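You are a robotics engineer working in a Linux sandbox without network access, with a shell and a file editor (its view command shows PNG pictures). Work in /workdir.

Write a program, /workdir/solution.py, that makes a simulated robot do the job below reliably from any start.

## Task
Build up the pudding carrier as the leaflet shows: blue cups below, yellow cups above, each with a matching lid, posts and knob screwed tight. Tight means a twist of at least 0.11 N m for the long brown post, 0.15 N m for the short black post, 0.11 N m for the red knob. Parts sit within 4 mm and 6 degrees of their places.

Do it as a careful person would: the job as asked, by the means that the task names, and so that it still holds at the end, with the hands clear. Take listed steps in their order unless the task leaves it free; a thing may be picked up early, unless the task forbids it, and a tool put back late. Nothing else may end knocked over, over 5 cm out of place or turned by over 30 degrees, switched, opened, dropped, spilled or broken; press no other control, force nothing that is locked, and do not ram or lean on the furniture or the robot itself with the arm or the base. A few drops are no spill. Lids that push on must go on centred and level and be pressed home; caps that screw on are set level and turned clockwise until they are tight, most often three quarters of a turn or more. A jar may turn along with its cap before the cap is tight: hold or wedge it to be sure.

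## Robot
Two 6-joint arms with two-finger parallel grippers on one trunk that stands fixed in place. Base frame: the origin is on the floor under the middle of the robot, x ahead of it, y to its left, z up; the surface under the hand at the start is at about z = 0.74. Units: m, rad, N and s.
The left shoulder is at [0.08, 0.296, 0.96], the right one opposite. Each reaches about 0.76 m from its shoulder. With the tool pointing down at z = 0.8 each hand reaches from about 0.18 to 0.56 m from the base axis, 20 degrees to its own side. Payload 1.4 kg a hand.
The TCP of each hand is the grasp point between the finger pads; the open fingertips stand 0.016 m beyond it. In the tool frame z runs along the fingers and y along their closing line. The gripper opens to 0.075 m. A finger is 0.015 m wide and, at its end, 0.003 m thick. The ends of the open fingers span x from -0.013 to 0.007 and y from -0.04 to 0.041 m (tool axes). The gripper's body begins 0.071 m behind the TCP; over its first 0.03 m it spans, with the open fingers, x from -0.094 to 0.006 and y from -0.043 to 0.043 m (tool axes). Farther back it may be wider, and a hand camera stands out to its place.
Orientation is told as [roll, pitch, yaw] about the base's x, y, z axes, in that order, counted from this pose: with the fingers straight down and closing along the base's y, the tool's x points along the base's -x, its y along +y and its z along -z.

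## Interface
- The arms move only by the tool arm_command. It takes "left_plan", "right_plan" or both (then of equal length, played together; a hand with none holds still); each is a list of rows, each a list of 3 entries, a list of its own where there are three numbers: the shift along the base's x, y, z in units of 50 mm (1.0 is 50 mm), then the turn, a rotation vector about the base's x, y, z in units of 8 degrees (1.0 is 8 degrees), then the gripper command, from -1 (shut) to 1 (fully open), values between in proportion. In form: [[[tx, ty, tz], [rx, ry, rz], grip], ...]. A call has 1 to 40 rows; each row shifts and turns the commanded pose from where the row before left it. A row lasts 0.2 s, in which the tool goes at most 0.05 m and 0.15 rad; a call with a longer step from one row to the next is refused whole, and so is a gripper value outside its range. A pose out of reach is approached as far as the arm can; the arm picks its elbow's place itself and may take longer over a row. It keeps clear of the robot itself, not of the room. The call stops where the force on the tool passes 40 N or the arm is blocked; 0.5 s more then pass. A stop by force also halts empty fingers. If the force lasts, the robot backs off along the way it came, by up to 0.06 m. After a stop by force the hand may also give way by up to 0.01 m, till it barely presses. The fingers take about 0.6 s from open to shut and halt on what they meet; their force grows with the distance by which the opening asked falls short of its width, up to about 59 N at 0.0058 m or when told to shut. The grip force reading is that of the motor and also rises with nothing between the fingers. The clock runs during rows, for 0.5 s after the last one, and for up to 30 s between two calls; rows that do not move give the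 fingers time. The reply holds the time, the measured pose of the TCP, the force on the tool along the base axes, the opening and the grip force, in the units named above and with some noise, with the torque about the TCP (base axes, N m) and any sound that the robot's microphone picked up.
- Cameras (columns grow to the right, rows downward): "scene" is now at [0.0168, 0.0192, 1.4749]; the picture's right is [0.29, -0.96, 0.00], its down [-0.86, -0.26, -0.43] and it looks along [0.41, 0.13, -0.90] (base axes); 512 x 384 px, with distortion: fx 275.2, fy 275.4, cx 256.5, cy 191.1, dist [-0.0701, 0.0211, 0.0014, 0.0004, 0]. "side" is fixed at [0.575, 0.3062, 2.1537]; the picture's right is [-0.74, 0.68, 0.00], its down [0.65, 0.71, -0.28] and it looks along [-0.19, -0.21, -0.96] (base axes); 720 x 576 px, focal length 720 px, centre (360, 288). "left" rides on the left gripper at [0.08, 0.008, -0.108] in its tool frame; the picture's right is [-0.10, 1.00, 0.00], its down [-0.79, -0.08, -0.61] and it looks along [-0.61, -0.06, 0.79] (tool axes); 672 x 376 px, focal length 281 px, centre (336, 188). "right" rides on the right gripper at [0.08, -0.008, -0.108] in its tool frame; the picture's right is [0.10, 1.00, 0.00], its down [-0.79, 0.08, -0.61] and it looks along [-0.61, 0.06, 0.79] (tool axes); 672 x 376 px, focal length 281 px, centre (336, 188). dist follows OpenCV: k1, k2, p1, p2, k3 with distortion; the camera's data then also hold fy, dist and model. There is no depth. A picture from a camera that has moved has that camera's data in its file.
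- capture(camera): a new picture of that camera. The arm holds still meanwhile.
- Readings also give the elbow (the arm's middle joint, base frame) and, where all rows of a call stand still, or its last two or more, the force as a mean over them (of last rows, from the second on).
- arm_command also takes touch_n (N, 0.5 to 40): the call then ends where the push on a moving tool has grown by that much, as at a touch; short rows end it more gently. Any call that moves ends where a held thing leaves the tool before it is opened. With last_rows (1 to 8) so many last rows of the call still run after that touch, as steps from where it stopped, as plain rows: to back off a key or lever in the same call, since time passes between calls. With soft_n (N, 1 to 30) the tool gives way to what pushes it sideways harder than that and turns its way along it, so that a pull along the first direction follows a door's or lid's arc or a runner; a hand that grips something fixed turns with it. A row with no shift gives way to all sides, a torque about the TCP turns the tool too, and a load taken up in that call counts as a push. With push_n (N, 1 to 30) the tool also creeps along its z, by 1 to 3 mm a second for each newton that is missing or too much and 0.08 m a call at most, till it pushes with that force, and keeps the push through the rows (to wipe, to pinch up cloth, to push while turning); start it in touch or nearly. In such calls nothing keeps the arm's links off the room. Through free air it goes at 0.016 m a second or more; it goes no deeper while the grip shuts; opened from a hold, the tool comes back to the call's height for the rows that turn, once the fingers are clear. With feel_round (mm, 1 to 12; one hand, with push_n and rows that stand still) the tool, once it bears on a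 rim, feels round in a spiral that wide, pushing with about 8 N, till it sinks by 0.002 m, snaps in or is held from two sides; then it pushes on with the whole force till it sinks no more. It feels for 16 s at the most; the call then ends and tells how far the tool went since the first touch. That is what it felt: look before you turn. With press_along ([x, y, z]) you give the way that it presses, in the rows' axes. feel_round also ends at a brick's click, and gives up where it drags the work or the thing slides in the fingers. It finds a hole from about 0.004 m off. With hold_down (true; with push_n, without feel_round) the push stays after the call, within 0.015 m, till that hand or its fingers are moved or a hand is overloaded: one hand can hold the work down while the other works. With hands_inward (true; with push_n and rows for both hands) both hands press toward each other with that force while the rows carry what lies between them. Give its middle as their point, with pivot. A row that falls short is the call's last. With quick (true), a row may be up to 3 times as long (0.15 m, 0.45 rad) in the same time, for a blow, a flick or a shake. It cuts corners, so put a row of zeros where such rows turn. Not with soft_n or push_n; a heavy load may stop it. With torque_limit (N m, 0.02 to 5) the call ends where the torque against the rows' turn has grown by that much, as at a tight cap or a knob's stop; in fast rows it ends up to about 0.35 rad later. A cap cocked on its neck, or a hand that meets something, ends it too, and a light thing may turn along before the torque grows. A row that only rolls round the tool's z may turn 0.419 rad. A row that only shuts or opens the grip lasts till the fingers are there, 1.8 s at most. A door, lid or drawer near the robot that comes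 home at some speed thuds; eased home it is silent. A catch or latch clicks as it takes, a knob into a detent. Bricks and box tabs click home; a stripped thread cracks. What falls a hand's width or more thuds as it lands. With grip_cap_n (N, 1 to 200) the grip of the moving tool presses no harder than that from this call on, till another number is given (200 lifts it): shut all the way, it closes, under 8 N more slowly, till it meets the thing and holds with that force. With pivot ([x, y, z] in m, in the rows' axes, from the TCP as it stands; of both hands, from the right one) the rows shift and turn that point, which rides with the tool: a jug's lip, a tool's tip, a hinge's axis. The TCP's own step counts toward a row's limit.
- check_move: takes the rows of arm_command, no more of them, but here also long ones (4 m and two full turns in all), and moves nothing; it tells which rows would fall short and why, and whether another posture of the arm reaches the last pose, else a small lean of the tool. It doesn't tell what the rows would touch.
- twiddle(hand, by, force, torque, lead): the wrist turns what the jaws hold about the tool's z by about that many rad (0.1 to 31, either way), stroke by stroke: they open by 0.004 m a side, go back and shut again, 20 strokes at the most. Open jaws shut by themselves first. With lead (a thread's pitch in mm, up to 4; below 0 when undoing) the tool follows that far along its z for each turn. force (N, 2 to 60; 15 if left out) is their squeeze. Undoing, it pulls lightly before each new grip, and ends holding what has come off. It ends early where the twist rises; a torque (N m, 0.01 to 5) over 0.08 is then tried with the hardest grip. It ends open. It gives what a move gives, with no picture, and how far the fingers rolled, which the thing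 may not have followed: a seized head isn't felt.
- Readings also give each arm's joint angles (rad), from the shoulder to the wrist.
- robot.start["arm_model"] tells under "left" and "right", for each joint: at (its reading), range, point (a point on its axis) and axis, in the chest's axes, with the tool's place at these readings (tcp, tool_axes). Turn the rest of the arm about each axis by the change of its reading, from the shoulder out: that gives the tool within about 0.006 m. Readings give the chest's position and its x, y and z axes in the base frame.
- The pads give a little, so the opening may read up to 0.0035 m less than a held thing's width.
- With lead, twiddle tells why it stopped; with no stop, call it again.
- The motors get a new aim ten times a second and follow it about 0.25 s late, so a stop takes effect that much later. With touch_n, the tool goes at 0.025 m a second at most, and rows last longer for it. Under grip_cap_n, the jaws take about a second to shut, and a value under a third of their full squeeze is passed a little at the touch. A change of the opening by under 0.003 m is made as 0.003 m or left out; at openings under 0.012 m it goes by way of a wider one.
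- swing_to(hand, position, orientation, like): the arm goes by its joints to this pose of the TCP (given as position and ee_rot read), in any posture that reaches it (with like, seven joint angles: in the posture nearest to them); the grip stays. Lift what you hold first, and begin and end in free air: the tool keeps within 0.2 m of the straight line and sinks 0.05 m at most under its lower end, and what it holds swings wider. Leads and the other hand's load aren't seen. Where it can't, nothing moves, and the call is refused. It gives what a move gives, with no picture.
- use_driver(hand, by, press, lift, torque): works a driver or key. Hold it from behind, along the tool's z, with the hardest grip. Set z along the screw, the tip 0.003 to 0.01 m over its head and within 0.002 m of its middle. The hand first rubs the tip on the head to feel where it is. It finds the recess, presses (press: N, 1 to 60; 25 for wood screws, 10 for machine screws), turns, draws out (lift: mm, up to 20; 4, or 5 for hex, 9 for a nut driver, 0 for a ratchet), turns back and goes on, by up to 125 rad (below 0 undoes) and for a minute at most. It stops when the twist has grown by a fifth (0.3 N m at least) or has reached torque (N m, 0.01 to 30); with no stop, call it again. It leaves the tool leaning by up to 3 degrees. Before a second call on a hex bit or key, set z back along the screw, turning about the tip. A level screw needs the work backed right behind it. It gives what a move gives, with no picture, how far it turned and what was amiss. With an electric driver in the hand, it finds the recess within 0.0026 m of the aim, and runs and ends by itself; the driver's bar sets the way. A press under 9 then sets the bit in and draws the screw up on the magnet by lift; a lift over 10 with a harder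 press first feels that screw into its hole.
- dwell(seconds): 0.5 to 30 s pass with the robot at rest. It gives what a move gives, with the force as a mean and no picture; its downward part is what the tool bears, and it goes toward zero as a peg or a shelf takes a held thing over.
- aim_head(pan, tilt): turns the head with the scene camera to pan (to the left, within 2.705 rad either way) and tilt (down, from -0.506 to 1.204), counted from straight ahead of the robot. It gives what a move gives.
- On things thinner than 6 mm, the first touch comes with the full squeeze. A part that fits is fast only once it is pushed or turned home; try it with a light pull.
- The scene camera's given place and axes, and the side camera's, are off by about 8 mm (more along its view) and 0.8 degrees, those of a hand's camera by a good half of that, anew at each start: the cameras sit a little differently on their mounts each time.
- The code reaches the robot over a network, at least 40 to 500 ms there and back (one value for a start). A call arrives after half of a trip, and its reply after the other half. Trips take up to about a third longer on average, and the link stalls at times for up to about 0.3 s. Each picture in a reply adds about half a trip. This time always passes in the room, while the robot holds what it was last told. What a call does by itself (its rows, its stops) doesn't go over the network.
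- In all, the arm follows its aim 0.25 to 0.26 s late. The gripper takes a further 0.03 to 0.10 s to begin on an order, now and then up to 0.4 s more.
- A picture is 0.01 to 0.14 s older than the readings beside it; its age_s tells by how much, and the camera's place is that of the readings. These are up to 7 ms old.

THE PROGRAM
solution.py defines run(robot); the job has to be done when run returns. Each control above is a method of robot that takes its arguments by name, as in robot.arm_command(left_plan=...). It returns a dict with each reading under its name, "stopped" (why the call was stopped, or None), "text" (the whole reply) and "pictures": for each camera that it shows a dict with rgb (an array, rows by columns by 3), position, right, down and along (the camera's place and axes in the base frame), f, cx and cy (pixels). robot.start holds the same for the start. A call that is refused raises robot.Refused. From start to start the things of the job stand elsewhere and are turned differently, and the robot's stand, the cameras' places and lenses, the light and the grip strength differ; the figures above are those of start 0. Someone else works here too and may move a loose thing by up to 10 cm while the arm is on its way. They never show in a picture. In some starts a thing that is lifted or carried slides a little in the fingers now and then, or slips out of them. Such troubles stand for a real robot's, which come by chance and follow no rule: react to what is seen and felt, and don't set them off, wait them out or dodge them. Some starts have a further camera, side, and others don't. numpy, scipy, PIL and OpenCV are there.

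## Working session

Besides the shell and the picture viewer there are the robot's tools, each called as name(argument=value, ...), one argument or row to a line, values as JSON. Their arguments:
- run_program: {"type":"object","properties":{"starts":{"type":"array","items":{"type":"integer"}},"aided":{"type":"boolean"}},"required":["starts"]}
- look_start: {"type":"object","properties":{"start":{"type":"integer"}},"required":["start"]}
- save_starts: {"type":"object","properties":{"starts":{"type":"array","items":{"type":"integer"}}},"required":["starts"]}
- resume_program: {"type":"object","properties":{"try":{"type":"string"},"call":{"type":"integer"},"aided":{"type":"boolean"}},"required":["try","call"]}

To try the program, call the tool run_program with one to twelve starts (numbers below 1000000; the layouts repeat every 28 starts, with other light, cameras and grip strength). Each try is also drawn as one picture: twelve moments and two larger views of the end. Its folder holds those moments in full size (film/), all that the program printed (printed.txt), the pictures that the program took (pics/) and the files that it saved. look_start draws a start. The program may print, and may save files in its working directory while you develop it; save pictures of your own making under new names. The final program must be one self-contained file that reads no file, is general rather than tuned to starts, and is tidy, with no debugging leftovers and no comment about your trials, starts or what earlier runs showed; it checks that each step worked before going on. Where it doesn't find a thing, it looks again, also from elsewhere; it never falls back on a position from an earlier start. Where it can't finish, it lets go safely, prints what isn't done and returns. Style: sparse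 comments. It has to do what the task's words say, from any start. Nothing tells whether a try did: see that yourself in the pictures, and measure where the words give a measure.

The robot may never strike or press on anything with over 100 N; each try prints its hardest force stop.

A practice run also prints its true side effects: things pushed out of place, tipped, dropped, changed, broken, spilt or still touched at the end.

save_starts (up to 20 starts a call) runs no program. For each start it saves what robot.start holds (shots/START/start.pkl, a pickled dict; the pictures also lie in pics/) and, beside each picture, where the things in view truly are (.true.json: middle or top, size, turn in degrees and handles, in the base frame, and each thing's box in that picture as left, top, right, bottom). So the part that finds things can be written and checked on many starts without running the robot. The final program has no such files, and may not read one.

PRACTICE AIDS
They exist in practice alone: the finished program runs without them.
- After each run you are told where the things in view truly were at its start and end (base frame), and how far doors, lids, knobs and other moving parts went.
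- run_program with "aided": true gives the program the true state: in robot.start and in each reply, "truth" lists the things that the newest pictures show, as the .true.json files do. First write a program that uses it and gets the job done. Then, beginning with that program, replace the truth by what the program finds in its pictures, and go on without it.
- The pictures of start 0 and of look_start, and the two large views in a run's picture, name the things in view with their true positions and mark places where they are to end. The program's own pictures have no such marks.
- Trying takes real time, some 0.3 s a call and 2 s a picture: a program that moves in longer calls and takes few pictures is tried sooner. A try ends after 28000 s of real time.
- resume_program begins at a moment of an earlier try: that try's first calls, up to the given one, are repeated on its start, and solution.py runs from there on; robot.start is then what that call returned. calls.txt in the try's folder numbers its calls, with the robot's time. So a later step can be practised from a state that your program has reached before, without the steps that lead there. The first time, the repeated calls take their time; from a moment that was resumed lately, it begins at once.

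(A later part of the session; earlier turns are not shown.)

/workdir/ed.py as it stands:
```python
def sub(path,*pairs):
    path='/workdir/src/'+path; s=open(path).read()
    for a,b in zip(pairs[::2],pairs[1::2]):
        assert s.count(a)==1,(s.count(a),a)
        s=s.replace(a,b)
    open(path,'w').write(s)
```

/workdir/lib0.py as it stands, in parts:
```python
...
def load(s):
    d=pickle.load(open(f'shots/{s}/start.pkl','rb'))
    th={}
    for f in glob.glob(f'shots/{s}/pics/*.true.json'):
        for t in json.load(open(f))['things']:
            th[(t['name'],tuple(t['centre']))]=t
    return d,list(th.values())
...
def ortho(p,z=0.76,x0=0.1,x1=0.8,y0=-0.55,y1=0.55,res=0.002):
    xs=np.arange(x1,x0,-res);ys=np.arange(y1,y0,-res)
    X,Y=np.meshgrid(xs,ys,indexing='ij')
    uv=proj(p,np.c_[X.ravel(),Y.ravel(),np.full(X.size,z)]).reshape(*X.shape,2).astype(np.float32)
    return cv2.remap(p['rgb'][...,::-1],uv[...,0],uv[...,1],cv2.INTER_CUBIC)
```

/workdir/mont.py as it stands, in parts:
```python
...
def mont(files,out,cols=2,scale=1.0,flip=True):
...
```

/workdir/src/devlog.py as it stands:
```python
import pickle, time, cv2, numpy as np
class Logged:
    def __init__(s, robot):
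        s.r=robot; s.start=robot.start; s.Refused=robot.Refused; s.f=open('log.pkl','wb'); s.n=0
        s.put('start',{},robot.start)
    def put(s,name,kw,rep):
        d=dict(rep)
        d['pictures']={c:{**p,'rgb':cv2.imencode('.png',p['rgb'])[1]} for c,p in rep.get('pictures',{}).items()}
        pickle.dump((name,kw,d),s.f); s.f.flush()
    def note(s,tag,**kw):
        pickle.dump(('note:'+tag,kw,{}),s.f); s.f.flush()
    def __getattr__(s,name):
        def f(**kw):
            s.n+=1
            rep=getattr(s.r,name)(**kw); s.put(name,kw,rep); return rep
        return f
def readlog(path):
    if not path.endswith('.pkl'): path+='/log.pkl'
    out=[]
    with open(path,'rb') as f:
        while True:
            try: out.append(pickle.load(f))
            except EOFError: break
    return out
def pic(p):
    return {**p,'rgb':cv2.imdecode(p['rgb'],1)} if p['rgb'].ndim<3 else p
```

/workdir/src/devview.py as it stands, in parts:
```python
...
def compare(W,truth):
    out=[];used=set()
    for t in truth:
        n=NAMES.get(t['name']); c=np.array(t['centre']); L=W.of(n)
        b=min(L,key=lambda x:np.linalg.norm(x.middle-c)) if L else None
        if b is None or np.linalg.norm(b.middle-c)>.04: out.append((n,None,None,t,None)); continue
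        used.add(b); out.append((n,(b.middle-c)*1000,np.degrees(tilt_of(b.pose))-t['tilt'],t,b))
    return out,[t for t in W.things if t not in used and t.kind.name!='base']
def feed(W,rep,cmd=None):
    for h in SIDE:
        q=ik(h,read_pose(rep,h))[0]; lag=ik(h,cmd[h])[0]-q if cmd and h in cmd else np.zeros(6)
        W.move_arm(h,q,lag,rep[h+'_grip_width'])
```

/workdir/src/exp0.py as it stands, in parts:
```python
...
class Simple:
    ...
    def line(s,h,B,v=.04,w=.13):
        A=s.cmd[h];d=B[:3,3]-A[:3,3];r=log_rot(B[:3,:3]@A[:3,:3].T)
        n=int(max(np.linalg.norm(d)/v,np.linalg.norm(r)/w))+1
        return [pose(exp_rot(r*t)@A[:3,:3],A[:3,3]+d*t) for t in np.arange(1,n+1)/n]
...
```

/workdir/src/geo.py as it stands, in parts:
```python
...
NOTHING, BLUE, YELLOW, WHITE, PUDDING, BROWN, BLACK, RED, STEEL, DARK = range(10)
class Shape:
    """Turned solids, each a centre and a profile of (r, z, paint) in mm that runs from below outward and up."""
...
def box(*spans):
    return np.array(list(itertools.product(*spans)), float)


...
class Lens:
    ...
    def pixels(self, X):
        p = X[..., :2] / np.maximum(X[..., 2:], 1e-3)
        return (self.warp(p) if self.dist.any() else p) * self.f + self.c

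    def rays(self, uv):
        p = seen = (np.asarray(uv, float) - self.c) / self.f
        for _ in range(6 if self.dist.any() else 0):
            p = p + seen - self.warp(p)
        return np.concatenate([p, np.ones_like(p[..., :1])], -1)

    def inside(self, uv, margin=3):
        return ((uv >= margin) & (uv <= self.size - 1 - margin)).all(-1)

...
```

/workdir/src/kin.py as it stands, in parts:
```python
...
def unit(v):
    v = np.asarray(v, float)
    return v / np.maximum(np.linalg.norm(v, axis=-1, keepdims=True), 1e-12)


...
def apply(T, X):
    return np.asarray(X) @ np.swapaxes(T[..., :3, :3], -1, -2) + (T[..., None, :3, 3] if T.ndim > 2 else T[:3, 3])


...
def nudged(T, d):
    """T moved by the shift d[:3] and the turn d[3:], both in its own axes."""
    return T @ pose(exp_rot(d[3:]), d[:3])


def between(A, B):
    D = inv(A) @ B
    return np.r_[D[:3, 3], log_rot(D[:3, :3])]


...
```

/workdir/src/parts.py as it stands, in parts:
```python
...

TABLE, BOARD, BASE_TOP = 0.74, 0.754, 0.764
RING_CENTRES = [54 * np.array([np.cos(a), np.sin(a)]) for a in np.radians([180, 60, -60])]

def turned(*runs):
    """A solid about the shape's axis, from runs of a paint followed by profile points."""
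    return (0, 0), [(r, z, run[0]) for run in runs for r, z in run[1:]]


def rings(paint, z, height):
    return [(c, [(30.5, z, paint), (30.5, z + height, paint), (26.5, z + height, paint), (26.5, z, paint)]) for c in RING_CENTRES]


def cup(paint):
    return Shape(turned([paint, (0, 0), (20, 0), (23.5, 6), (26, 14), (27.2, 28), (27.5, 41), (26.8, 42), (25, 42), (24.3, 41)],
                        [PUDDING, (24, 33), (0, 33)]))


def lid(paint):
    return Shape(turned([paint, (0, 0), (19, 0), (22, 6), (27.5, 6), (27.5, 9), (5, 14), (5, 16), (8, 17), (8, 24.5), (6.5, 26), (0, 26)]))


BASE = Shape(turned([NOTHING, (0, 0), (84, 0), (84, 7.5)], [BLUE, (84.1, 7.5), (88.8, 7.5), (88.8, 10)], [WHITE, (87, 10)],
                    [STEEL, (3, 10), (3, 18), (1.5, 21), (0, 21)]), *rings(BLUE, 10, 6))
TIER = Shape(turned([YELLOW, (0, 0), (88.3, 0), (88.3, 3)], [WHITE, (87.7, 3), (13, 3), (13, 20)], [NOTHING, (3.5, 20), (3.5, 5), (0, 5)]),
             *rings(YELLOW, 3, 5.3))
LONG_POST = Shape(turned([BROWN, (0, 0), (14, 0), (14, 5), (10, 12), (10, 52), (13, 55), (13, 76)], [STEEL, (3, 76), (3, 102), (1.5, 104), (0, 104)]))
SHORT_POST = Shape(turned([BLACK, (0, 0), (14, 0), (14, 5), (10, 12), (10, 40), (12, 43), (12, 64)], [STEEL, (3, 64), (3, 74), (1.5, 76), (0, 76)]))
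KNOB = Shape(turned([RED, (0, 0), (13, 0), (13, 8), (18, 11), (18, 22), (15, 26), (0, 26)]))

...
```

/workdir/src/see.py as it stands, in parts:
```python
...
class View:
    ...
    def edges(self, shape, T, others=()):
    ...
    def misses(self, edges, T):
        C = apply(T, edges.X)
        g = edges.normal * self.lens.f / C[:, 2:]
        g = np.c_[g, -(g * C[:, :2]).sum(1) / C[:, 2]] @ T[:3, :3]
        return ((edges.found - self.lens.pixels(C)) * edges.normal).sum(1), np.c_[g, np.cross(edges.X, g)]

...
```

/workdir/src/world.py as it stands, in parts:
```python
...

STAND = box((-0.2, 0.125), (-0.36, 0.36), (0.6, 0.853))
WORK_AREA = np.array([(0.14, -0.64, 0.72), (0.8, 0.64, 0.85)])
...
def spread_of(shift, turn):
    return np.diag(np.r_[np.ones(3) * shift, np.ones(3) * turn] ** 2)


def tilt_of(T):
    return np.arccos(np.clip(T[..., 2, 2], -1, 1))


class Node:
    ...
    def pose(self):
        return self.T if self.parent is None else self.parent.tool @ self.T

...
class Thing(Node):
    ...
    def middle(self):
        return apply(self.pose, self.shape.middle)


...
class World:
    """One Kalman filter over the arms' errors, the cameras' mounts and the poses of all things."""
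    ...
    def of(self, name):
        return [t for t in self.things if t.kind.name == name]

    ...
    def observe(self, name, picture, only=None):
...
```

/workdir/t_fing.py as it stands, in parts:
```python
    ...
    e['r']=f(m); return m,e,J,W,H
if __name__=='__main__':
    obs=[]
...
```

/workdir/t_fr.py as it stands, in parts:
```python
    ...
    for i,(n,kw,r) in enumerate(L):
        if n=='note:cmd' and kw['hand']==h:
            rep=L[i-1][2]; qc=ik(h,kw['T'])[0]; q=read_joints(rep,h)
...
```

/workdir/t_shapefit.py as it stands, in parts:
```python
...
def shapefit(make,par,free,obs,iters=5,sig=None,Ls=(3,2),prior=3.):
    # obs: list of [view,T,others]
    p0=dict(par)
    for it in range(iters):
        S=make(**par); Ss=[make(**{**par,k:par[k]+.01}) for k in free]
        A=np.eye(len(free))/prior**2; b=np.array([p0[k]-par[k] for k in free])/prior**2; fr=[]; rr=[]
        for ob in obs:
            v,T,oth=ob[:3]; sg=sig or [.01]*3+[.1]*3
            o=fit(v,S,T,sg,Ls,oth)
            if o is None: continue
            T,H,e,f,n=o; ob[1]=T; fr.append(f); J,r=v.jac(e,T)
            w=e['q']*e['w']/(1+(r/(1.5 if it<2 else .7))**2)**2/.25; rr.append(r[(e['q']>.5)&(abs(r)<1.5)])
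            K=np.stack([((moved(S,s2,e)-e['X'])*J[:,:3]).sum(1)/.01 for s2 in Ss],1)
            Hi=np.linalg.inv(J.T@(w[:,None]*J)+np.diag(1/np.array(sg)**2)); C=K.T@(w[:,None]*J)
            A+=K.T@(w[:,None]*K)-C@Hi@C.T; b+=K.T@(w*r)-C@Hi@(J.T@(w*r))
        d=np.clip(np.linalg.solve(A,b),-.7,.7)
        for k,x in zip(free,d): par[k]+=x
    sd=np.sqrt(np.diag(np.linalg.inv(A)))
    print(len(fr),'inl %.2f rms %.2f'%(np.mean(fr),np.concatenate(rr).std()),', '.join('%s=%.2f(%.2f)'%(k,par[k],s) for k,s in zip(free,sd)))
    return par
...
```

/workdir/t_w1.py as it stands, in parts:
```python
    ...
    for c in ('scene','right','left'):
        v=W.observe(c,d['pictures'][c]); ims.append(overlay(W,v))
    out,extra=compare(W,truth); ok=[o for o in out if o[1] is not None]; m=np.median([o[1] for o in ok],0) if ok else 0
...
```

```bash
cd /workdir && cat > t_w2.py <<'E'
import sys; sys.path.insert(0,'src')
from devview import *; from mont import mont
import time
np.set_printoptions(precision=1,suppress=True,linewidth=200)
def replay(run,each=None,stop=9999,W=None):
    L=readlog(run); W=W or World(); cmd={}; truth={}; feed(W,L[0][2]); last=L[0][2]; k=0
    for i,(n,kw,r) in enumerate(L[:stop]):
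        if 'time_s' in r: last=r
        if n=='note:cmd': cmd[kw['hand']]=kw['T']; feed(W,last,cmd)
        for t in r.get('truth',[]): truth[t['name'],tuple(t['centre'])]=t
        if n in('start','capture'):
            for c in ('scene','right','left'):
                if c in r['pictures']:
                    v=W.observe(c,pic(r['pictures'][c])); k+=1
                    if each: each(W,v,c,k)
    return W,list(truth.values())
if __name__=='__main__':
  for run in sys.argv[1:]:
    rec=[]; t0=time.time()
    def each(W,v,c,k):
        rec.append(dict(c=c,cam=v.camera.pose.copy(),rgb=v.rgb.astype(np.uint8),cover=v.cover.astype(np.float16),seen=[(t.kind.name,t.pose.copy(),t.fit.score,t.fit.share,t.fit.size,t.fit.count) for t in W.things if t.seen_at==W.clock],doubt=[(t.kind.name,round(s,2),round(l,2)) for t,s,l in v.doubtful]))
    W,truth=replay('runs/'+run,each)
    print(run,len(rec),'views',time.time()-t0); out,extra=compare(W,truth)
    for n,d,a,t,b in out: print(n,d,a if a is None else round(a,1),b and (b.sightings,b.settled))
    print([(e.kind.name,e.middle.round(3).tolist(),e.sightings) for e in extra],W.of('base')[0].pose[:3,3].round(4).tolist())
    print([(k,r['doubt']) for k,r in enumerate(rec) if r['doubt']][:25])
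    for kn in KINDS: 
        a=np.array([s[2:] for r in rec for s in r['seen'] if s[0]==kn])
        if len(a): print(kn,len(a),(100*np.percentile(a[:,0],[10,50,90])).round(),(100*np.percentile(a[:,1],[10,50,90])).round())
    pickle.dump((rec,[(t.kind.name,t.pose) for t in W.things],W.lenses),open(f'v/rec_{run}.pkl','wb'))
E
python3 t_w2.py 006_start0
```

```text
006_start0 108 views 35.457043170928955
tier [10.6 -4.9 -2.3] 0.1 (76, True)
blue cup [ 9.5 -4.7 -2. ] 0.3 (73, True)
blue lid [ 8.7 -4.3 -1.1] 0.9 (20, True)
blue cup [ 9.1 -4.7 -1.9] 0.2 (44, True)
blue lid [ 9.5 -4.9 -2.7] 0.6 (18, False)
blue cup [ 9.8 -5.7 -2.1] 0.2 (33, True)
blue lid [10.1 -5.8 -2.2] 0.6 (19, True)
yellow cup [ 8.2 -5.5 -1.2] 0.4 (49, True)
yellow lid [ 8.9 -5.  -1.6] 0.7 (31, True)
yellow cup [ 8.2 -5.1 -1.5] 0.4 (36, True)
yellow lid [ 8.2 -5.  -0.8] 0.3 (17, True)
yellow cup [ 9.2 -5.  -1.8] 0.5 (62, True)
yellow lid [10.5 -6.3 -1.5] 0.2 (10, True)
long post [ 8.3 -1.4 -3.1] -3.2 (6, False)
short post [12.9 -8.  -8.1] 4.0 (0, False)
knob [10.1 -5.3 -2.5] 0.1 (26, True)
[('short post', [0.405, 0.529, 0.76], 0), ('short post', [0.514, -0.205, 0.767], 0), ('short post', [0.748, -0.191, 0.757], 0), ('short post', [0.259, -0.213, 0.759], 0)] [0.389, 0.095, 0.7547]
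[(1, [('blue lid', np.float64(0.96), np.float64(0.93)), ('yellow lid', np.float64(0.82), np.float64(0.8)), ('yellow lid', np.float64(0.96), np.float64(0.99)), ('yellow cup', np.float64(0.8), np.float64(0.71))]), (2, [('blue lid', np.float64(0.94), np.float64(0.99))]), (3, [('blue cup', np.float64(0.51), np.float64(0.53)), ('blue cup', np.float64(0.49), np.float64(0.55))]), (8, [('knob', np.float64(0.69), np.float64(0.66))]), (9, [('long post', np.float64(0.18), np.float64(0.39))]), (12, [('blue cup', np.float64(0.49), np.float64(0.53))]), (17, [('blue lid', np.float64(0.48), np.float64(0.51))]), (18, [('blue lid', np.float64(0.47), np.float64(0.5))]), (19, [('blue lid', np.float64(0.46), np.float64(0.49))]), (21, [('knob', np.float64(0.37), np.float64(0.52)), ('long post', np.float64(0.46), np.float64(0.46))]), (23, [('knob', np.float64(0.59), np.float64(0.73))]), (28, [('long post', np.float64(0.45), np.float64(0.57))]), (40, [('long post', np.float64(0.38), np.float64(0.48))]), (48, [('long post', np.float64(0.39), np.float64(0.53))]), (49, [('long post', np.float64(0.24), np.float64(0.43))]), (50, [('long post', np.float64(0.25), np.float64(0.45))]), (51, [('long post', np.float64(0.27), np.float64(0.46))]), (52, [('long post', np.float64(0.23), np.float64(0.53))]), (53, [('long post', np.float64(0.25), np.float64(0.53))]), (54, [('long post', np.float64(0.27), np.float64(0.51))]), (55, [('long post', np.float64(0.24), np.float64(0.51))]), (60, [('blue lid', np.float64(0.52), np.float64(0.55))]), (61, [('blue lid', np.float64(0.43), np.float64(0.53))]), (62, [('blue lid', np.float64(0.45), np.float64(0.53))]), (63, [('blue lid', np.float64(0.45), np.float64(0.54))])]
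base 106 [71. 77. 80.] [69. 74. 79.]
tier 76 [72. 78. 84.] [79. 87. 92.]
long post 13 [63. 71. 79.] [61. 66. 78.]
knob 30 [64. 70. 76.] [61. 68. 77.]
blue cup 150 [70. 83. 89.] [67. 83. 91.]
yellow cup 147 [76. 82. 90.] [75. 83. 90.]
blue lid 92 [77. 87. 94.] [72. 87. 93.]
yellow lid 58 [79. 89. 95.] [73. 86. 94.]
```

```bash
cd /workdir && cat > t_fit.py <<'E'
import sys; sys.path.insert(0,'src')
from devview import *; from mont import mont
import copy
np.set_printoptions(precision=2,suppress=True,linewidth=200)
def moved(S,S2,e):
    j=e.tag.astype(int); a=(e.tag-j)[:,None]
    u=unit(e.X[:,:2]-S.centre[j]); rz=S2.a[j]*(1-a)+S2.b[j]*a
    return np.c_[S2.centre[j]+u*rz[:,:1],rz[:,1]]
def mkview(r,lenses):
    v=View(dict(rgb=r['rgb']),lenses[r['c']]); v.cover=r['cover'].astype(np.float32); return v
def bundle(runs,names,make,par,free,iters=6,maxv=40,prior=2.,minsize=18,show=None,wide=2):
    inst=[]
    for run in runs:
        rec,things,lenses=pickle.load(open(f'v/rec_{run}.pkl','rb'))
        for n,Wp in things:
            if n not in names: continue
            S=make(KINDS[n].paint,**par); vs=[]
            for r in rec[6:]:
                if r['c']=='scene': continue
                T=inv(r['cam'])@Wp; m=apply(T,S.middle); L=lenses[r['c']]; uv=L.pixels(m)
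                if m[2]>.05 and L.inside(uv,15) and r['cover'][int(uv[1]),int(uv[0])]>m[2] and 281*S.reach/np.linalg.norm(m)>minsize and len(r['seen'])>1:
                    oth=[(KINDS[k].shape,inv(r['cam'])@P) for k,P in things if P is not Wp and np.linalg.norm(P[:3,3]-Wp[:3,3])<.16]
                    vs.append((np.linalg.norm(m),r,lenses,oth))
            if len(vs)>=2: inst.append([n,Wp.copy(),sorted(vs,key=lambda x:x[0])])
    per=max(3,maxv//len(inst))
    for i in inst:
        vs=i[2][:2*per][::2] if len(i[2])>=2*per else i[2][:per]
        i[2]=[(mkview(r,l),r['cam'],o) for _,r,l,o in vs]
    p0=dict(par); nf=len(free)
    for it in range(iters):
        N=nf+6*len(inst); A=np.zeros((N,N)); b=np.zeros(N); A[:nf,:nf]=np.eye(nf)/prior**2; b[:nf]=[(p0[k]-par[k])/prior**2 for k in free]; A[nf:,nf:]+=np.eye(N-nf)*30
        sh=[];ms=[];pics=[]
        for k,(n,Wp,vs) in enumerate(inst):
            S=make(KINDS[n].paint,**par); Ss=[make(KINDS[n].paint,**{**par,f:par[f]+.01}) for f in free]
            for v,cam,oth in vs:
                T=inv(cam)@Wp; Sp=spread_of(.0004,.002); fit=v.fit(lambda T:v.edges(S,T,oth),T,Sp+(spread_of(.003,.03) if it<wide else 0),(6,4,3) if it<wide else (3,2))
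                if not fit or fit.share<.2+.04*it: continue
                e=fit.edges; r,J=v.misses(e,fit.T); w=e.trust*e.weight/(1+(r/(1.5 if it<3 else .8))**2)**2/.5; sh.append(fit.share); ms.append(r[(e.trust>.5)&(abs(r)<2)])
                K=np.stack([((moved(S,s2,e)-e.X)*J[:,:3]).sum(1)/.01 for s2 in Ss],1); r=r+J@between(T,fit.T)
                B=np.zeros((len(r),N)); B[:,:nf]=K; B[:,nf+6*k:nf+6*k+6]=J
                C=B.T@(w[:,None]*J); Hi=np.linalg.inv(J.T@(w[:,None]*J)+np.linalg.inv(Sp))
                A+=B.T@(w[:,None]*B)-C@Hi@C.T; b+=B.T@(w*r)-C@Hi@(J.T@(w*r))
                if it==iters-1: pics.append((fit.count,v,e,fit.miss))
        d=np.linalg.solve(A,b)
        for f,x in zip(free,np.clip(d[:nf],-1.5,1.5)): par[f]+=x
        for k,i in enumerate(inst): i[1]=nudged(i[1],d[nf+6*k:nf+6*k+6])
    sd=np.sqrt(np.diag(np.linalg.inv(A)))
    print(names,len(sh),'share %.2f rms %.2f'%(np.mean(sh),np.concatenate(ms).std()),', '.join('%s=%.2f(%.2f)'%(k,par[k],s) for k,s in zip(free,sd)))
    print('  z,tilt',[(round(1000*i[1][2,3],1),round(np.degrees(tilt_of(i[1])),1)) for i in inst][:8].__repr__().replace('np.float64',''))
    out=[]
    for _,v,e,miss in sorted(pics,key=lambda p:-p[0])[:8:2]:
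        lo=np.maximum(e.uv.min(0)-8,0).astype(int); n=int((e.uv.max(0)-lo).max()+8); s=360/n
        im=cv2.warpAffine((255*(v.rgb[...,::-1]/255)**.7).astype(np.uint8),np.array([[s,0,-s*lo[0]],[0,s,-s*lo[1]]]),(360,360),flags=cv2.INTER_CUBIC)
        for u,m,q in zip(e.uv,miss,e.match): cv2.circle(im,tuple(np.round((u-lo)*s).astype(int).tolist()),1,(255,0,255) if q<.3 else (0,255,0) if abs(m)<.8 else (0,0,255),-1)
        out.append(im[::-1,::-1])
    return out
def post(p,rf,z1,z2,rw,z3,z4,rc,z5,H,rs=3): return Shape(turned([p,(0,0),(rf,0),(rf,z1),(rw,z2),(rw,z3),(rc,z4),(rc,z5)],[STEEL,(rs,z5),(rs,H-2),(1.5,H),(0,H)]))
def cupm(p,r0,r1,r2,r3,r4,H,ri,zp): return Shape(turned([p,(0,0),(r0,0),(r1,6),(r2,14),(r3,24),(r4,H-1),(r4-.7,H),(ri+.7,H),(ri,H-1)],[PUDDING,(ri-.2,zp),(0,zp)]))
def lidm(p,r0,r1,z1,R,z2,z3,rn,z4,rk,H): return Shape(turned([p,(0,0),(r0,0),(r1,z1),(R,z1),(R,z2),(rn,z3),(rn,z4-1),(rk,z4),(rk,H-1.5),(rk-1.5,H),(0,H)]))
def knobm(p,rf,z1,z2,R,z3,rt,H): return Shape(turned([p,(0,0),(rf,0),(rf,z1),(R,z2),(R,z3),(rt,H),(0,H)]))
def ringsm(p,z,h,rc,ro,ri): return [(c/54*rc,[(ro,z,p),(ro,z+h,p),(ri,z+h,p),(ri,z,p)]) for c in RING_CENTRES]
def basem(p,Rd,Rw,t,h,rc,ro,ri,rf,hs): return Shape(turned([NOTHING,(0,0),(rf,0),(rf,10-t)],[BLUE,(rf+.1,10-t),(Rd,10-t),(Rd,10)],[WHITE,(Rw,10)],[STEEL,(3,10),(3,7+hs),(1.5,10+hs),(0,10+hs)]),*ringsm(BLUE,10,h,rc,ro,ri))
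def tierm(p,Rd,Rw,t,h,rc,ro,ri,rh,H,rb): return Shape(turned([YELLOW,(0,0),(Rd,0),(Rd,t)],[WHITE,(Rw,t),(rh,t),(rh,H)],[NOTHING,(rb,H),(rb,5),(0,5)]),*ringsm(YELLOW,t,h,rc,ro,ri))
if __name__=='__main__':
    runs=sys.argv[2].split(','); ims=[]
    J=dict(long=(['long post'],post,dict(rf=14,z1=5,z2=12,rw=10,z3=52,z4=55,rc=13,z5=76,H=104)),short=(['short post'],post,dict(rf=14,z1=5,z2=12,rw=10,z3=40,z4=43,rc=12,z5=64,H=76)),
      cup=(['blue cup','yellow cup'],cupm,dict(r0=20,r1=23.5,r2=26,r3=27,r4=27.5,H=42,ri=24.3,zp=33)),lid=(['blue lid','yellow lid'],lidm,dict(r0=19,r1=22,z1=6,R=27.5,z2=9,z3=14,rn=5,z4=17,rk=8,H=26)),
      knob=(['knob'],knobm,dict(rf=13,z1=8,z2=11,R=18,z3=22,rt=15,H=26)),base=(['base'],basem,dict(Rd=88.8,Rw=87,t=2.5,h=6,rc=54,ro=30.5,ri=26.5,rf=84,hs=11)),tier=(['tier'],tierm,dict(Rd=88.3,Rw=87.7,t=3,h=5.3,rc=54,ro=30.5,ri=26.5,rh=13,H=20,rb=3.5)))
    for k in sys.argv[1].split(','):
        n,m,p=J[k]; o=bundle(runs,n,m,p,[f for f in p],8,30); ims+=o+[o[0]*0]*(4-len(o))
    mont(ims,'v/a.png',4,1,False)
E
python3 t_w2.py 006_start2 | head -19 | cut -c1-200 & python3 t_w2.py 007_start0 | head -19 | cut -c1-200; wait; python3 t_fit.py base,tier,cup,lid,knob 006_start0,006_start2,007_start0
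```

```text
006_start2 108 views 57.747024059295654
tier [-4.8 -2.5 -2.1] 0.1 (90, True)
blue cup None None None
blue lid [-8.7 -3.  -3. ] 1.2 (8, False)
blue cup [-8.  -2.6 -2. ] 0.4 (44, True)
blue lid [-7.5 -4.  -1. ] 0.3 (4, True)
blue cup [-5.7 -3.7 -2. ] 0.4 (60, True)
blue lid [-5.2 -4.2 -0.9] 0.4 (30, True)
yellow cup [-9.4 -3.5 -1.6] 0.2 (46, True)
yellow lid [-7.8 -2.8 -1.7] 0.5 (28, True)
yellow cup [-10.2  -5.1  -1.1] 0.1 (17, True)
yellow lid [-8.5 -1.9 -1.2] -0.3 (8, False)
yellow cup [-10.1  -8.    0.7] 0.8 (68, True)
yellow lid [-4.8 -4.7 -0.9] 0.7 (23, True)
long post [-1.8  5.8 -9.1] 0.7 (52, False)
short post [-6.9 -3.6 -2.6] -0.5 (74, False)
knob [-6.1 -3.6 -2.2] 0.0 (49, True)
[('blue lid', [0.707, 0.024, 0.769], 11)] [0.523, -0.0026, 0.7546]
[(1, [('yellow lid', np.float64(0.88), np.float64(0.85)), ('blue lid', np.float64(0.95), np.float64(0.96)), ('yellow cup', np.float64(0.77), np.float64(0.71)), ('yellow lid', np.float64(0.94), np.floa
007_start0 76 views 66.0219419002533
[('yellow cup', [0.359, 0.252, 0.773], 28), ('yellow cup', [0.482, 0.429, 0.773], 12), ('blue lid', [0.348, 0.444, 0.766], 6), ('yellow cup', [0.468, 0.33, 0.773], 18), ('blue cup', [0.368, 0.33, 0.77
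[(1, [('blue lid', np.float64(0.96), np.float64(0.93)), ('yellow lid', np.float64(0.82), np.float64(0.8)), ('yellow lid', np.float64(0.96), np.float64(0.99)), ('yellow cup', np.float64(0.8), np.float6
base 59 [73. 79. 84.] [73. 77. 84.]
tier 56 [70. 76. 83.] [80. 85. 91.]
long post 9 [64. 76. 80.] [62. 74. 78.]
short post 11 [65. 68. 72.] [64. 69. 75.]
knob 42 [61. 67. 83.] [56. 66. 84.]
blue cup 61 [69. 78. 87.] [66. 78. 87.]
yellow cup 58 [76. 82. 86.] [71. 82. 87.]
blue lid 44 [66. 83. 93.] [58. 82. 92.]
yellow lid 33 [62. 78. 92.] [51. 77. 91.]
['base'] 27 share 0.74 rms 0.63 Rd=88.51(0.06), Rw=86.82(0.05), t=2.74(0.09), h=6.43(0.03), rc=53.91(0.03), ro=30.41(0.02), ri=27.48(0.02), rf=80.12(0.17), hs=2.01(0.25)
  z,tilt [((755.5), (0.1)), ((755.5), (0.2)), ((755.5), (0.2))]
['tier'] 28 share 0.79 rms 0.63 Rd=88.44(0.08), Rw=87.73(0.07), t=2.73(0.07), h=5.44(0.05), rc=53.81(0.04), ro=30.32(0.03), ri=26.89(0.04), rh=12.74(0.10), H=18.09(0.17), rb=-0.51(0.22)
  z,tilt [((752.4), (0.1)), ((752.3), (0.1)), ((751.6), (0.5))]
['blue cup', 'yellow cup'] 50 share 0.83 rms 0.45 r0=22.19(0.14), r1=24.51(0.12), r2=26.99(0.06), r3=26.85(0.08), r4=27.38(0.03), H=42.00(0.13), ri=23.96(0.03), zp=33.16(0.14)
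  z,tilt [((752.1), (0.2)), ((753.5), (0.4)), ((753.6), (0.7)), ((752.1), (0.1)), ((751.8), (0.2)), ((750.9), (0.2)), ((752.4), (0.6)), ((751.9), (0.2))]
['blue lid', 'yellow lid'] 41 share 0.87 rms 0.45 r0=17.85(0.81), r1=21.95(2.00), z1=6.82(0.47), R=27.37(0.05), z2=8.53(0.49), z3=13.69(1.76), rn=5.74(0.37), z4=16.80(0.55), rk=7.90(0.05), H=26.49(0.47)
  z,tilt [((749.5), (0.6)), ((752.2), (0.9)), ((752.0), (1.7)), ((752.5), (1.2)), ((749.5), (38.6)), ((755.2), (1.1)), ((752.0), (1.7)), ((750.7), (1.7))]
['knob'] 17 share 0.76 rms 0.52 rf=11.72(0.28), z1=8.00(2.00), z2=11.40(0.37), R=17.54(0.05), z3=22.37(0.41), rt=16.54(0.22), H=24.37(0.40)
  z,tilt [((750.3), (1.9)), ((751.3), (0.7)), ((746.7), (8.4))]
```

View /workdir/v/a.png

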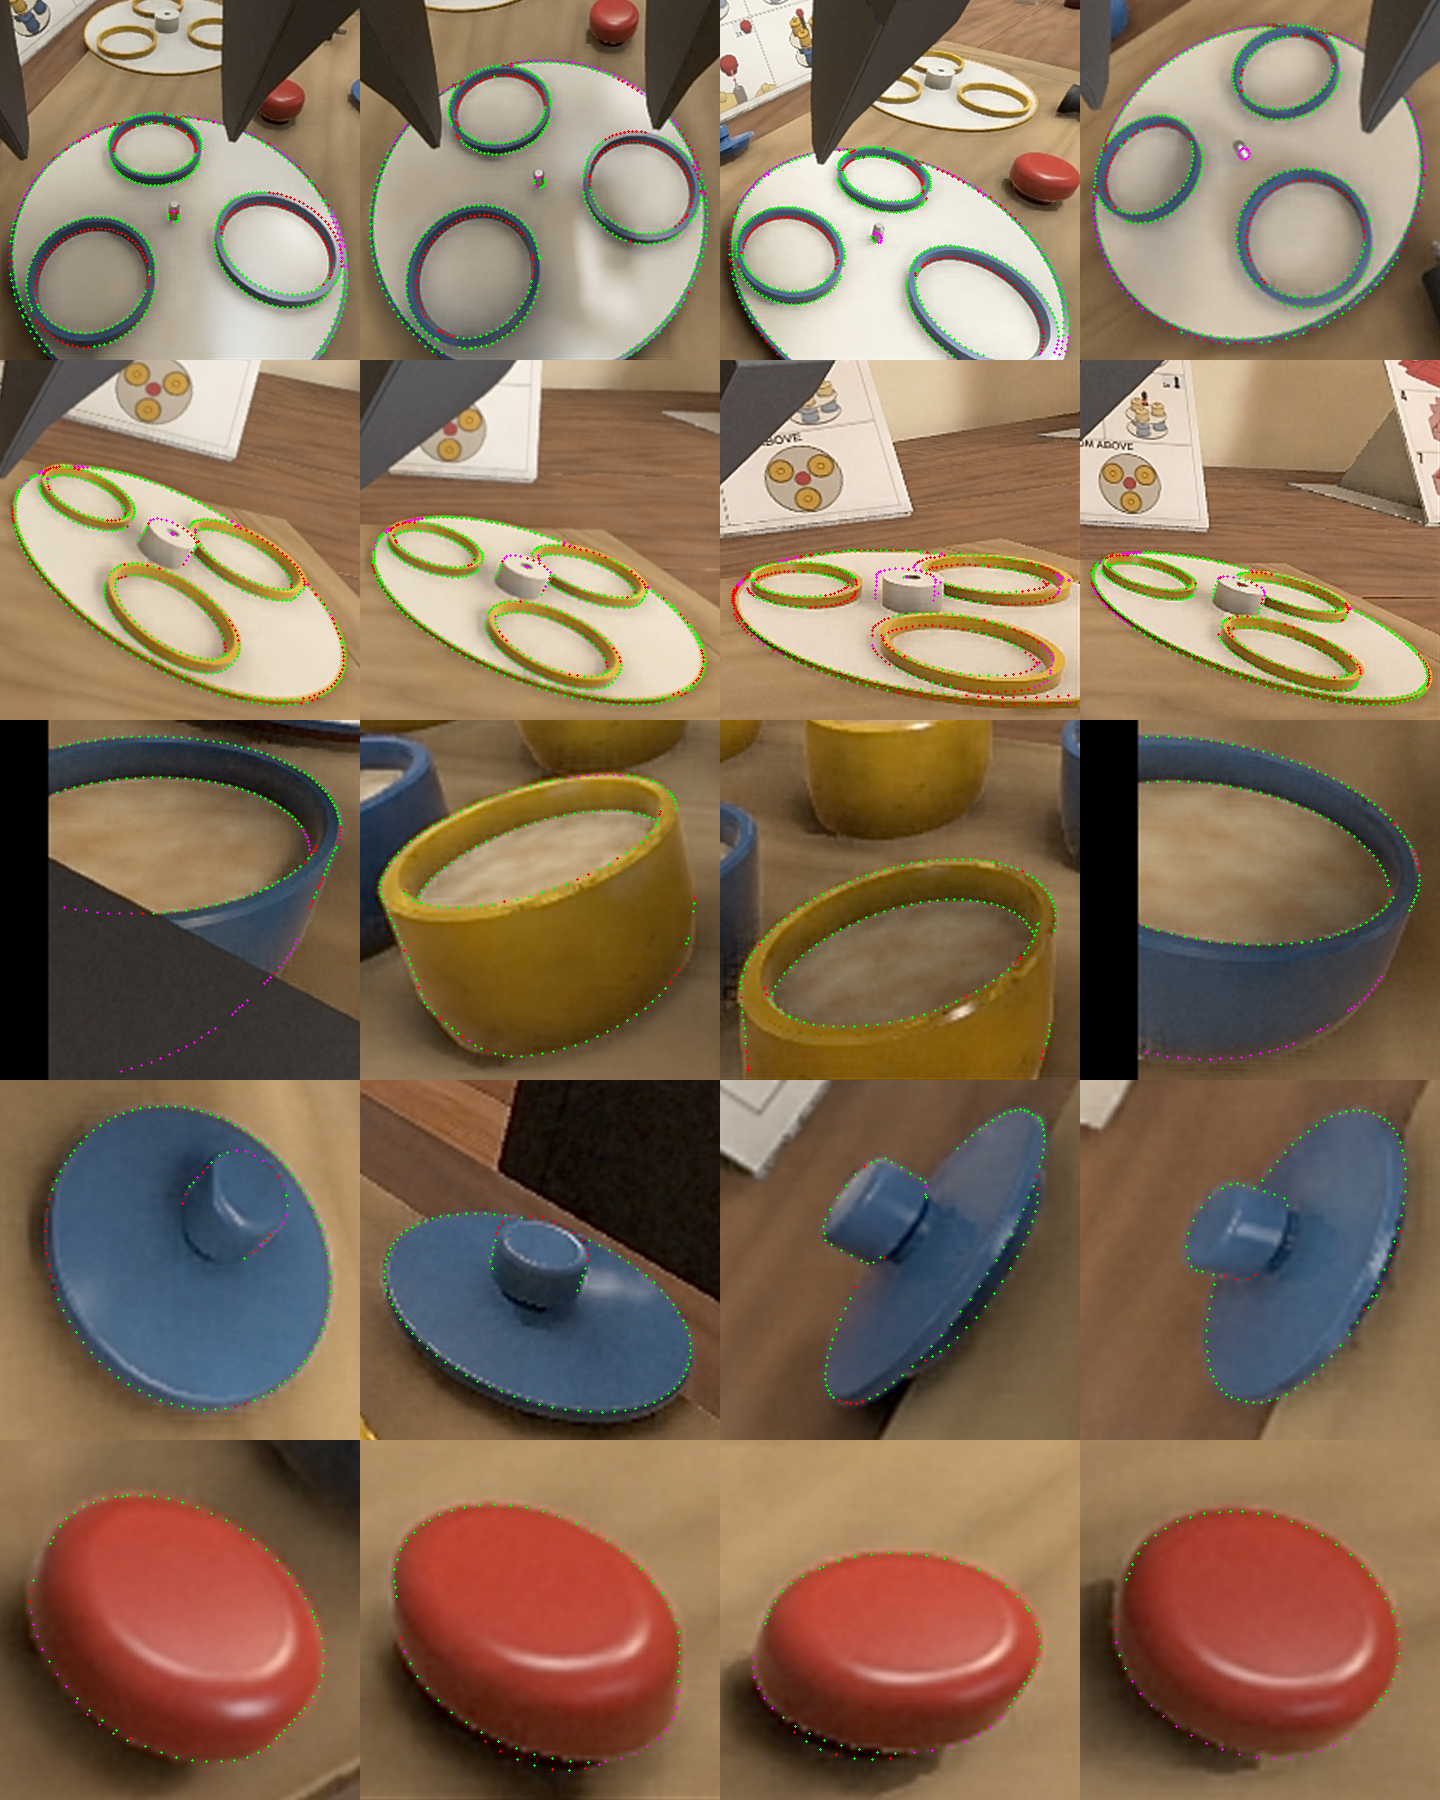

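```bash
cd /workdir && python3 - <<'E'
s=open('t_fit.py').read()
s=s.replace("def ringsm(p,z,h,rc,ro,ri): return [(c/54*rc,[(ro,z,p),(ro,z+h,p),(ri,z+h,p),(ri,z,p)])","def ringsm(p,z,h,rc,ro,ri,r0): return [(c/54*rc,[(ro,z,p),(ro,z+h,p),(ri,z+h,p),(r0,z,p)])")
s=s.replace("def basem(p,Rd,Rw,t,h,rc,ro,ri,rf,hs)","def basem(p,Rd,Rw,t,h,rc,ro,ri,r0,rf=80,hs=11)").replace("*ringsm(BLUE,10,h,rc,ro,ri)","*ringsm(BLUE,10,h,rc,ro,ri,r0)")
s=s.replace("def tierm(p,Rd,Rw,t,h,rc,ro,ri,rh,H,rb)","def tierm(p,Rd,Rw,t,h,rc,ro,ri,r0,rh,H=20,rb=3.5)").replace("*ringsm(YELLOW,t,h,rc,ro,ri)","*ringsm(YELLOW,t,h,rc,ro,ri,r0)")
s=s.replace("ri=26.5,rf=84,hs=11","ri=27.5,r0=25").replace("ri=26.5,rh=13,H=20,rb=3.5","ri=27.5,r0=25,rh=13")
open('t_fit.py','w').write(s)
import pickle,sys; sys.path.insert(0,'src')
from devview import *
for run in ('006_start0','006_start2','007_start0'):
    rec,th,L=pickle.load(open(f'v/rec_{run}.pkl','rb'))
    print(run,[(n,P[:3,3].round(3).tolist(),P[:3,2].round(2).tolist()) for n,P in th if 'post' in n])
E
python3 t_fit.py base,tier 006_start0,006_start2; cp v/a.png v/b.png
cat > t.py <<'E'
import sys; sys.path.insert(0,'src')
from devview import *; from lib0 import *; from mont import mont
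ims=[]
for s in (0,1,2,3,10,25):
    d,_=load(s); im=ortho(d['pictures']['scene'],.853,-.05,.3,-.5,.5,.002); im=(255*(im/255.)**.6).astype(np.uint8)
    for x in (0,.05,.1,.15,.2): cv2.line(im,(0,int((.3-x)/.002)),(30,int((.3-x)/.002)),(0,255,0)); cv2.line(im,(240,int((.3-x)/.002)),(260,int((.3-x)/.002)),(0,255,0)); cv2.putText(im,str(x),(32,int((.3-x)/.002)+4),0,.4,(0,255,0))
    ims.append(im)
mont(ims,'v/a.png',2,1.3,False)
E
python3 t.py
```

```text
006_start0 [('short post', [0.37, -0.176, 0.762], [-0.99, -0.01, -0.1]), ('short post', [0.438, 0.511, 0.762], [-0.87, 0.48, -0.07]), ('short post', [0.532, -0.173, 0.779], [-0.46, -0.83, -0.32]), ('short post', [0.715, -0.211, 0.758], [0.86, 0.51, -0.02]), ('long post', [0.236, 0.217, 0.761], [0.17, -0.98, 0.06]), ('short post', [0.293, -0.199, 0.768], [-0.89, -0.39, -0.24])]
006_start2 [('short post', [0.363, -0.017, 0.765], [0.91, -0.41, -0.04]), ('long post', [0.387, 0.066, 0.745], [0.01, 0.01, 1.0])]
007_start0 [('short post', [0.369, -0.178, 0.765], [-1.0, 0.01, -0.05]), ('long post', [0.238, 0.218, 0.761], [0.16, -0.99, 0.02])]
['base'] 30 share 0.84 rms 0.37 Rd=88.32(0.04), Rw=86.63(0.03), t=2.54(0.09), h=6.57(0.04), rc=53.80(0.02), ro=30.31(0.02), ri=27.58(0.02), r0=26.05(0.02)
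  z,tilt [((756.1), (0.1)), ((755.9), (0.2))]
['tier'] 29 share 0.86 rms 0.53 Rd=87.75(0.07), Rw=87.51(0.05), t=3.19(0.06), h=5.88(0.05), rc=53.70(0.03), ro=30.20(0.03), ri=28.32(0.06), r0=25.86(0.05), rh=12.93(0.07)
  z,tilt [((752.5), (0.1)), ((752.7), (0.0))]
```

View /workdir/v/a.png

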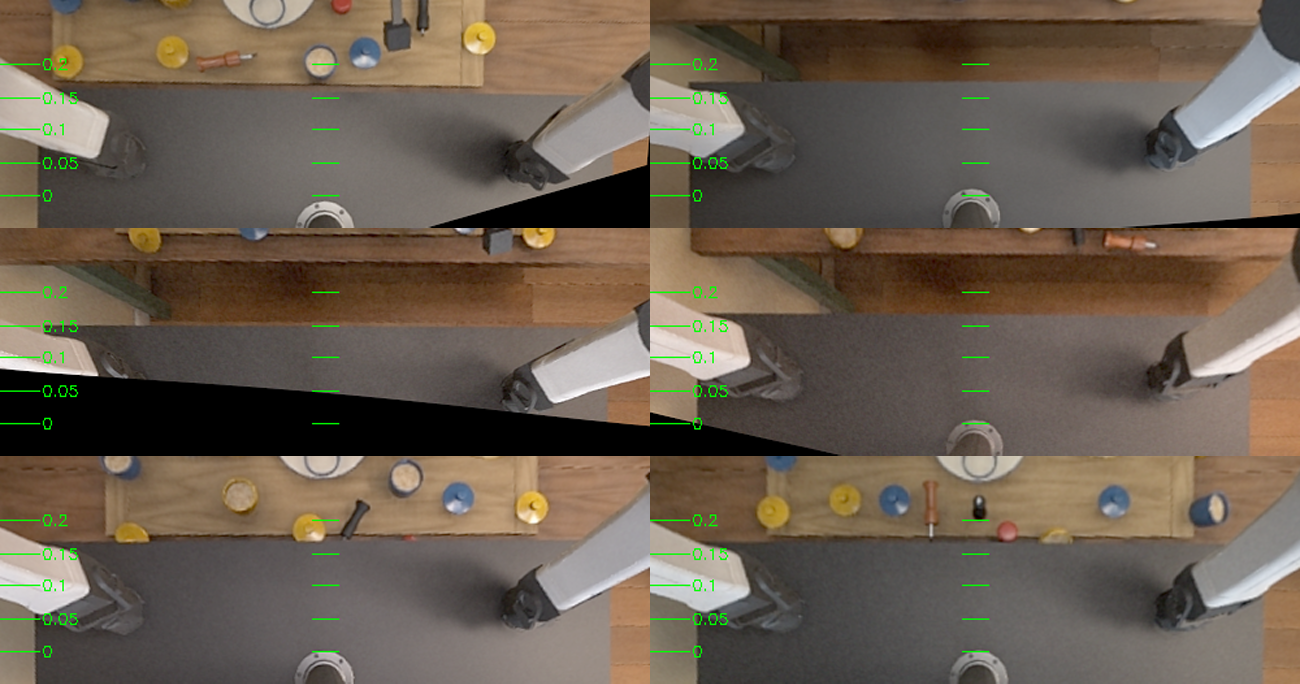

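```bash
cd /workdir && python3 - <<'E'
from ed import sub
sub('parts.py','0.754, 0.764','0.754, 0.768','[54 * np.array','[53.9 * np.array',
'''def rings(paint, z, height):
    return [(c, [(30.5, z, paint), (30.5, z + height, paint), (26.5, z + height, paint), (26.5, z, paint)]) for c in RING_CENTRES]''',
'''def rings(paint, z, height):
    return [(c, [(30.35, z, paint), (30.35, z + height, paint), (27.8, z + height, paint), (26, z, paint)]) for c in RING_CENTRES]''',
'''(0, 0), (20, 0), (23.5, 6), (26, 14), (27.2, 28), (27.5, 41), (26.8, 42), (25, 42), (24.3, 41)],
                        [PUDDING, (24, 33), (0, 33)]''','''(0, 0), (22, 0), (24.7, 6), (27, 14), (27.4, 41), (26.7, 42), (24.7, 42), (24, 41)],
                        [PUDDING, (23.8, 33), (0, 33)]''',
'(0, 0), (19, 0), (22, 6), (27.5, 6), (27.5, 9), (5, 14), (5, 16), (8, 17), (8, 24.5), (6.5, 26), (0, 26)','(0, 0), (18, 0), (22, 6), (27.4, 6), (27.4, 8.2), (5.7, 13), (5.7, 15.3), (7.9, 16.3), (7.9, 24.5), (6.4, 26), (0, 26)',
'''[NOTHING, (0, 0), (84, 0), (84, 7.5)], [BLUE, (84.1, 7.5), (88.8, 7.5), (88.8, 10)], [WHITE, (87, 10)],
                    [STEEL, (3, 10), (3, 18), (1.5, 21), (0, 21)]), *rings(BLUE, 10, 6))''','''[NOTHING, (0, 0), (80, 0)], [BLUE, (80, 11.4), (88.5, 11.4), (88.5, 14)], [WHITE, (86.8, 14)],
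                    [STEEL, (3, 14), (3, 24), (1.5, 27), (0, 27)]), *rings(BLUE, 14, 6.5))''',
'(88.3, 0), (88.3, 3)], [WHITE, (87.7, 3)','(88, 0), (88, 3)], [WHITE, (87.6, 3)','*rings(YELLOW, 3, 5.3)','*rings(YELLOW, 3, 6)',
'(0, 0), (13, 0), (13, 8), (18, 11), (18, 22), (15, 26), (0, 26)','(0, 0), (12, 0), (12, 8), (17.6, 11.5), (17.7, 23), (16.3, 25.6), (0, 25.6)')
sub('world.py','box((-0.2, 0.125), (-0.36, 0.36), (0.6, 0.853))','box((-0.2, 0.165), (-0.43, 0.43), (0.6, 0.853))')
E
cat > t.py <<'E'
from t_fit import *
rec,th,L=pickle.load(open('v/rec_007_start0.pkl','rb'))
# stand edge by triangulation
A=[]
for r in rec:
    if r['c']=='scene': continue
    g=cv2.GaussianBlur(r['rgb'].astype(np.float32),(0,0),1); l=np.log(g+8); m=((l[...,0]-l[...,2])<.3)&(l.max(2)<4.4)
    pts=[]
    for u in range(20,660,20):
        if m[2:8,u].all():
            k=np.argmin(m[2:,u])+2
            if 10<k<150: pts.append((u,k-.5))
    if len(pts)<12: continue
    R=L[r['c']].rays(np.array(pts))@r['cam'][:3,:3].T; a=np.arctan2(R[:,2],R[:,0]); c=r['cam'][:3,3]
    if np.std(a)<.01: A.append((c[0],c[2],np.degrees(np.median(a))))
print(np.unique(np.round(A,3),axis=0).tolist())
P={k:v for k,v in (('long',[P for n,P in th if n=='long post'][0]),('short',[P for n,P in th if n=='short post'][0]))}
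for run in ('006_start0',):
    rec,t2,L=pickle.load(open(f'v/rec_{run}.pkl','rb')); t2=[t for t in t2 if 'post' not in t[0]]+[('long post',P['long']),('short post',P['short'])]; pickle.dump((rec,t2,L),open(f'v/rec_{run}.pkl','wb'))
rec,t2,L=pickle.load(open(f'v/rec_006_start2.pkl','rb')); t2=[t for t in t2 if 'long' not in t[0]]+[('long post',pose(None,[.3825,.0565,.752]))]; pickle.dump((rec,t2,L),open(f'v/rec_006_start2.pkl','wb'))
runs=['006_start0','006_start2','007_start0']
ims=bundle(runs,['long post'],post,dict(rf=14,z1=5,z2=12,rw=10,z3=52,z4=55,rc=13,z5=76,H=104,rs=3),'rf z1 z2 rw z3 z4 rc z5 H rs'.split(),12,36,4,wide=5)
ims+=bundle(runs,['short post'],post,dict(rf=14,z1=5,z2=12,rw=10,z3=40,z4=43,rc=12,z5=64,H=76,rs=3),'rf z1 z2 rw z3 z4 rc z5 H rs'.split(),12,36,4,wide=5)
mont(ims,'v/a.png',4,1,False)
E
python3 t.py
```

```text
[[0.087, 0.937, -44.324], [0.087, 0.937, -44.318], [0.087, 0.937, -44.299], [0.087, 0.937, -44.292], [0.087, 0.938, -44.432], [0.087, 0.938, -44.382], [0.121, 0.902, -41.08], [0.121, 0.903, -41.175], [0.121, 0.903, -41.151], [0.122, 0.903, -41.277]]
['long post'] 21 share 0.79 rms 0.63 rf=13.87(0.05), z1=4.64(0.30), z2=11.36(0.63), rw=8.94(0.03), z3=46.19(0.52), z4=49.98(0.18), rc=12.37(0.03), z5=71.94(0.15), H=102.18(0.21), rs=2.83(0.03)
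  z,tilt [((764.8), (90.8)), ((751.7), (0.2)), ((765.9), (90.4))]
['short post'] 22 share 0.85 rms 0.52 rf=14.00(0.06), z1=4.86(0.25), z2=12.02(0.29), rw=8.96(0.04), z3=38.36(0.52), z4=42.20(0.36), rc=10.92(0.04), z5=63.95(0.13), H=74.54(0.25), rs=1.75(0.11)
  z,tilt [((764.1), (91.8)), ((765.7), (93.1)), ((764.1), (91.8))]
```

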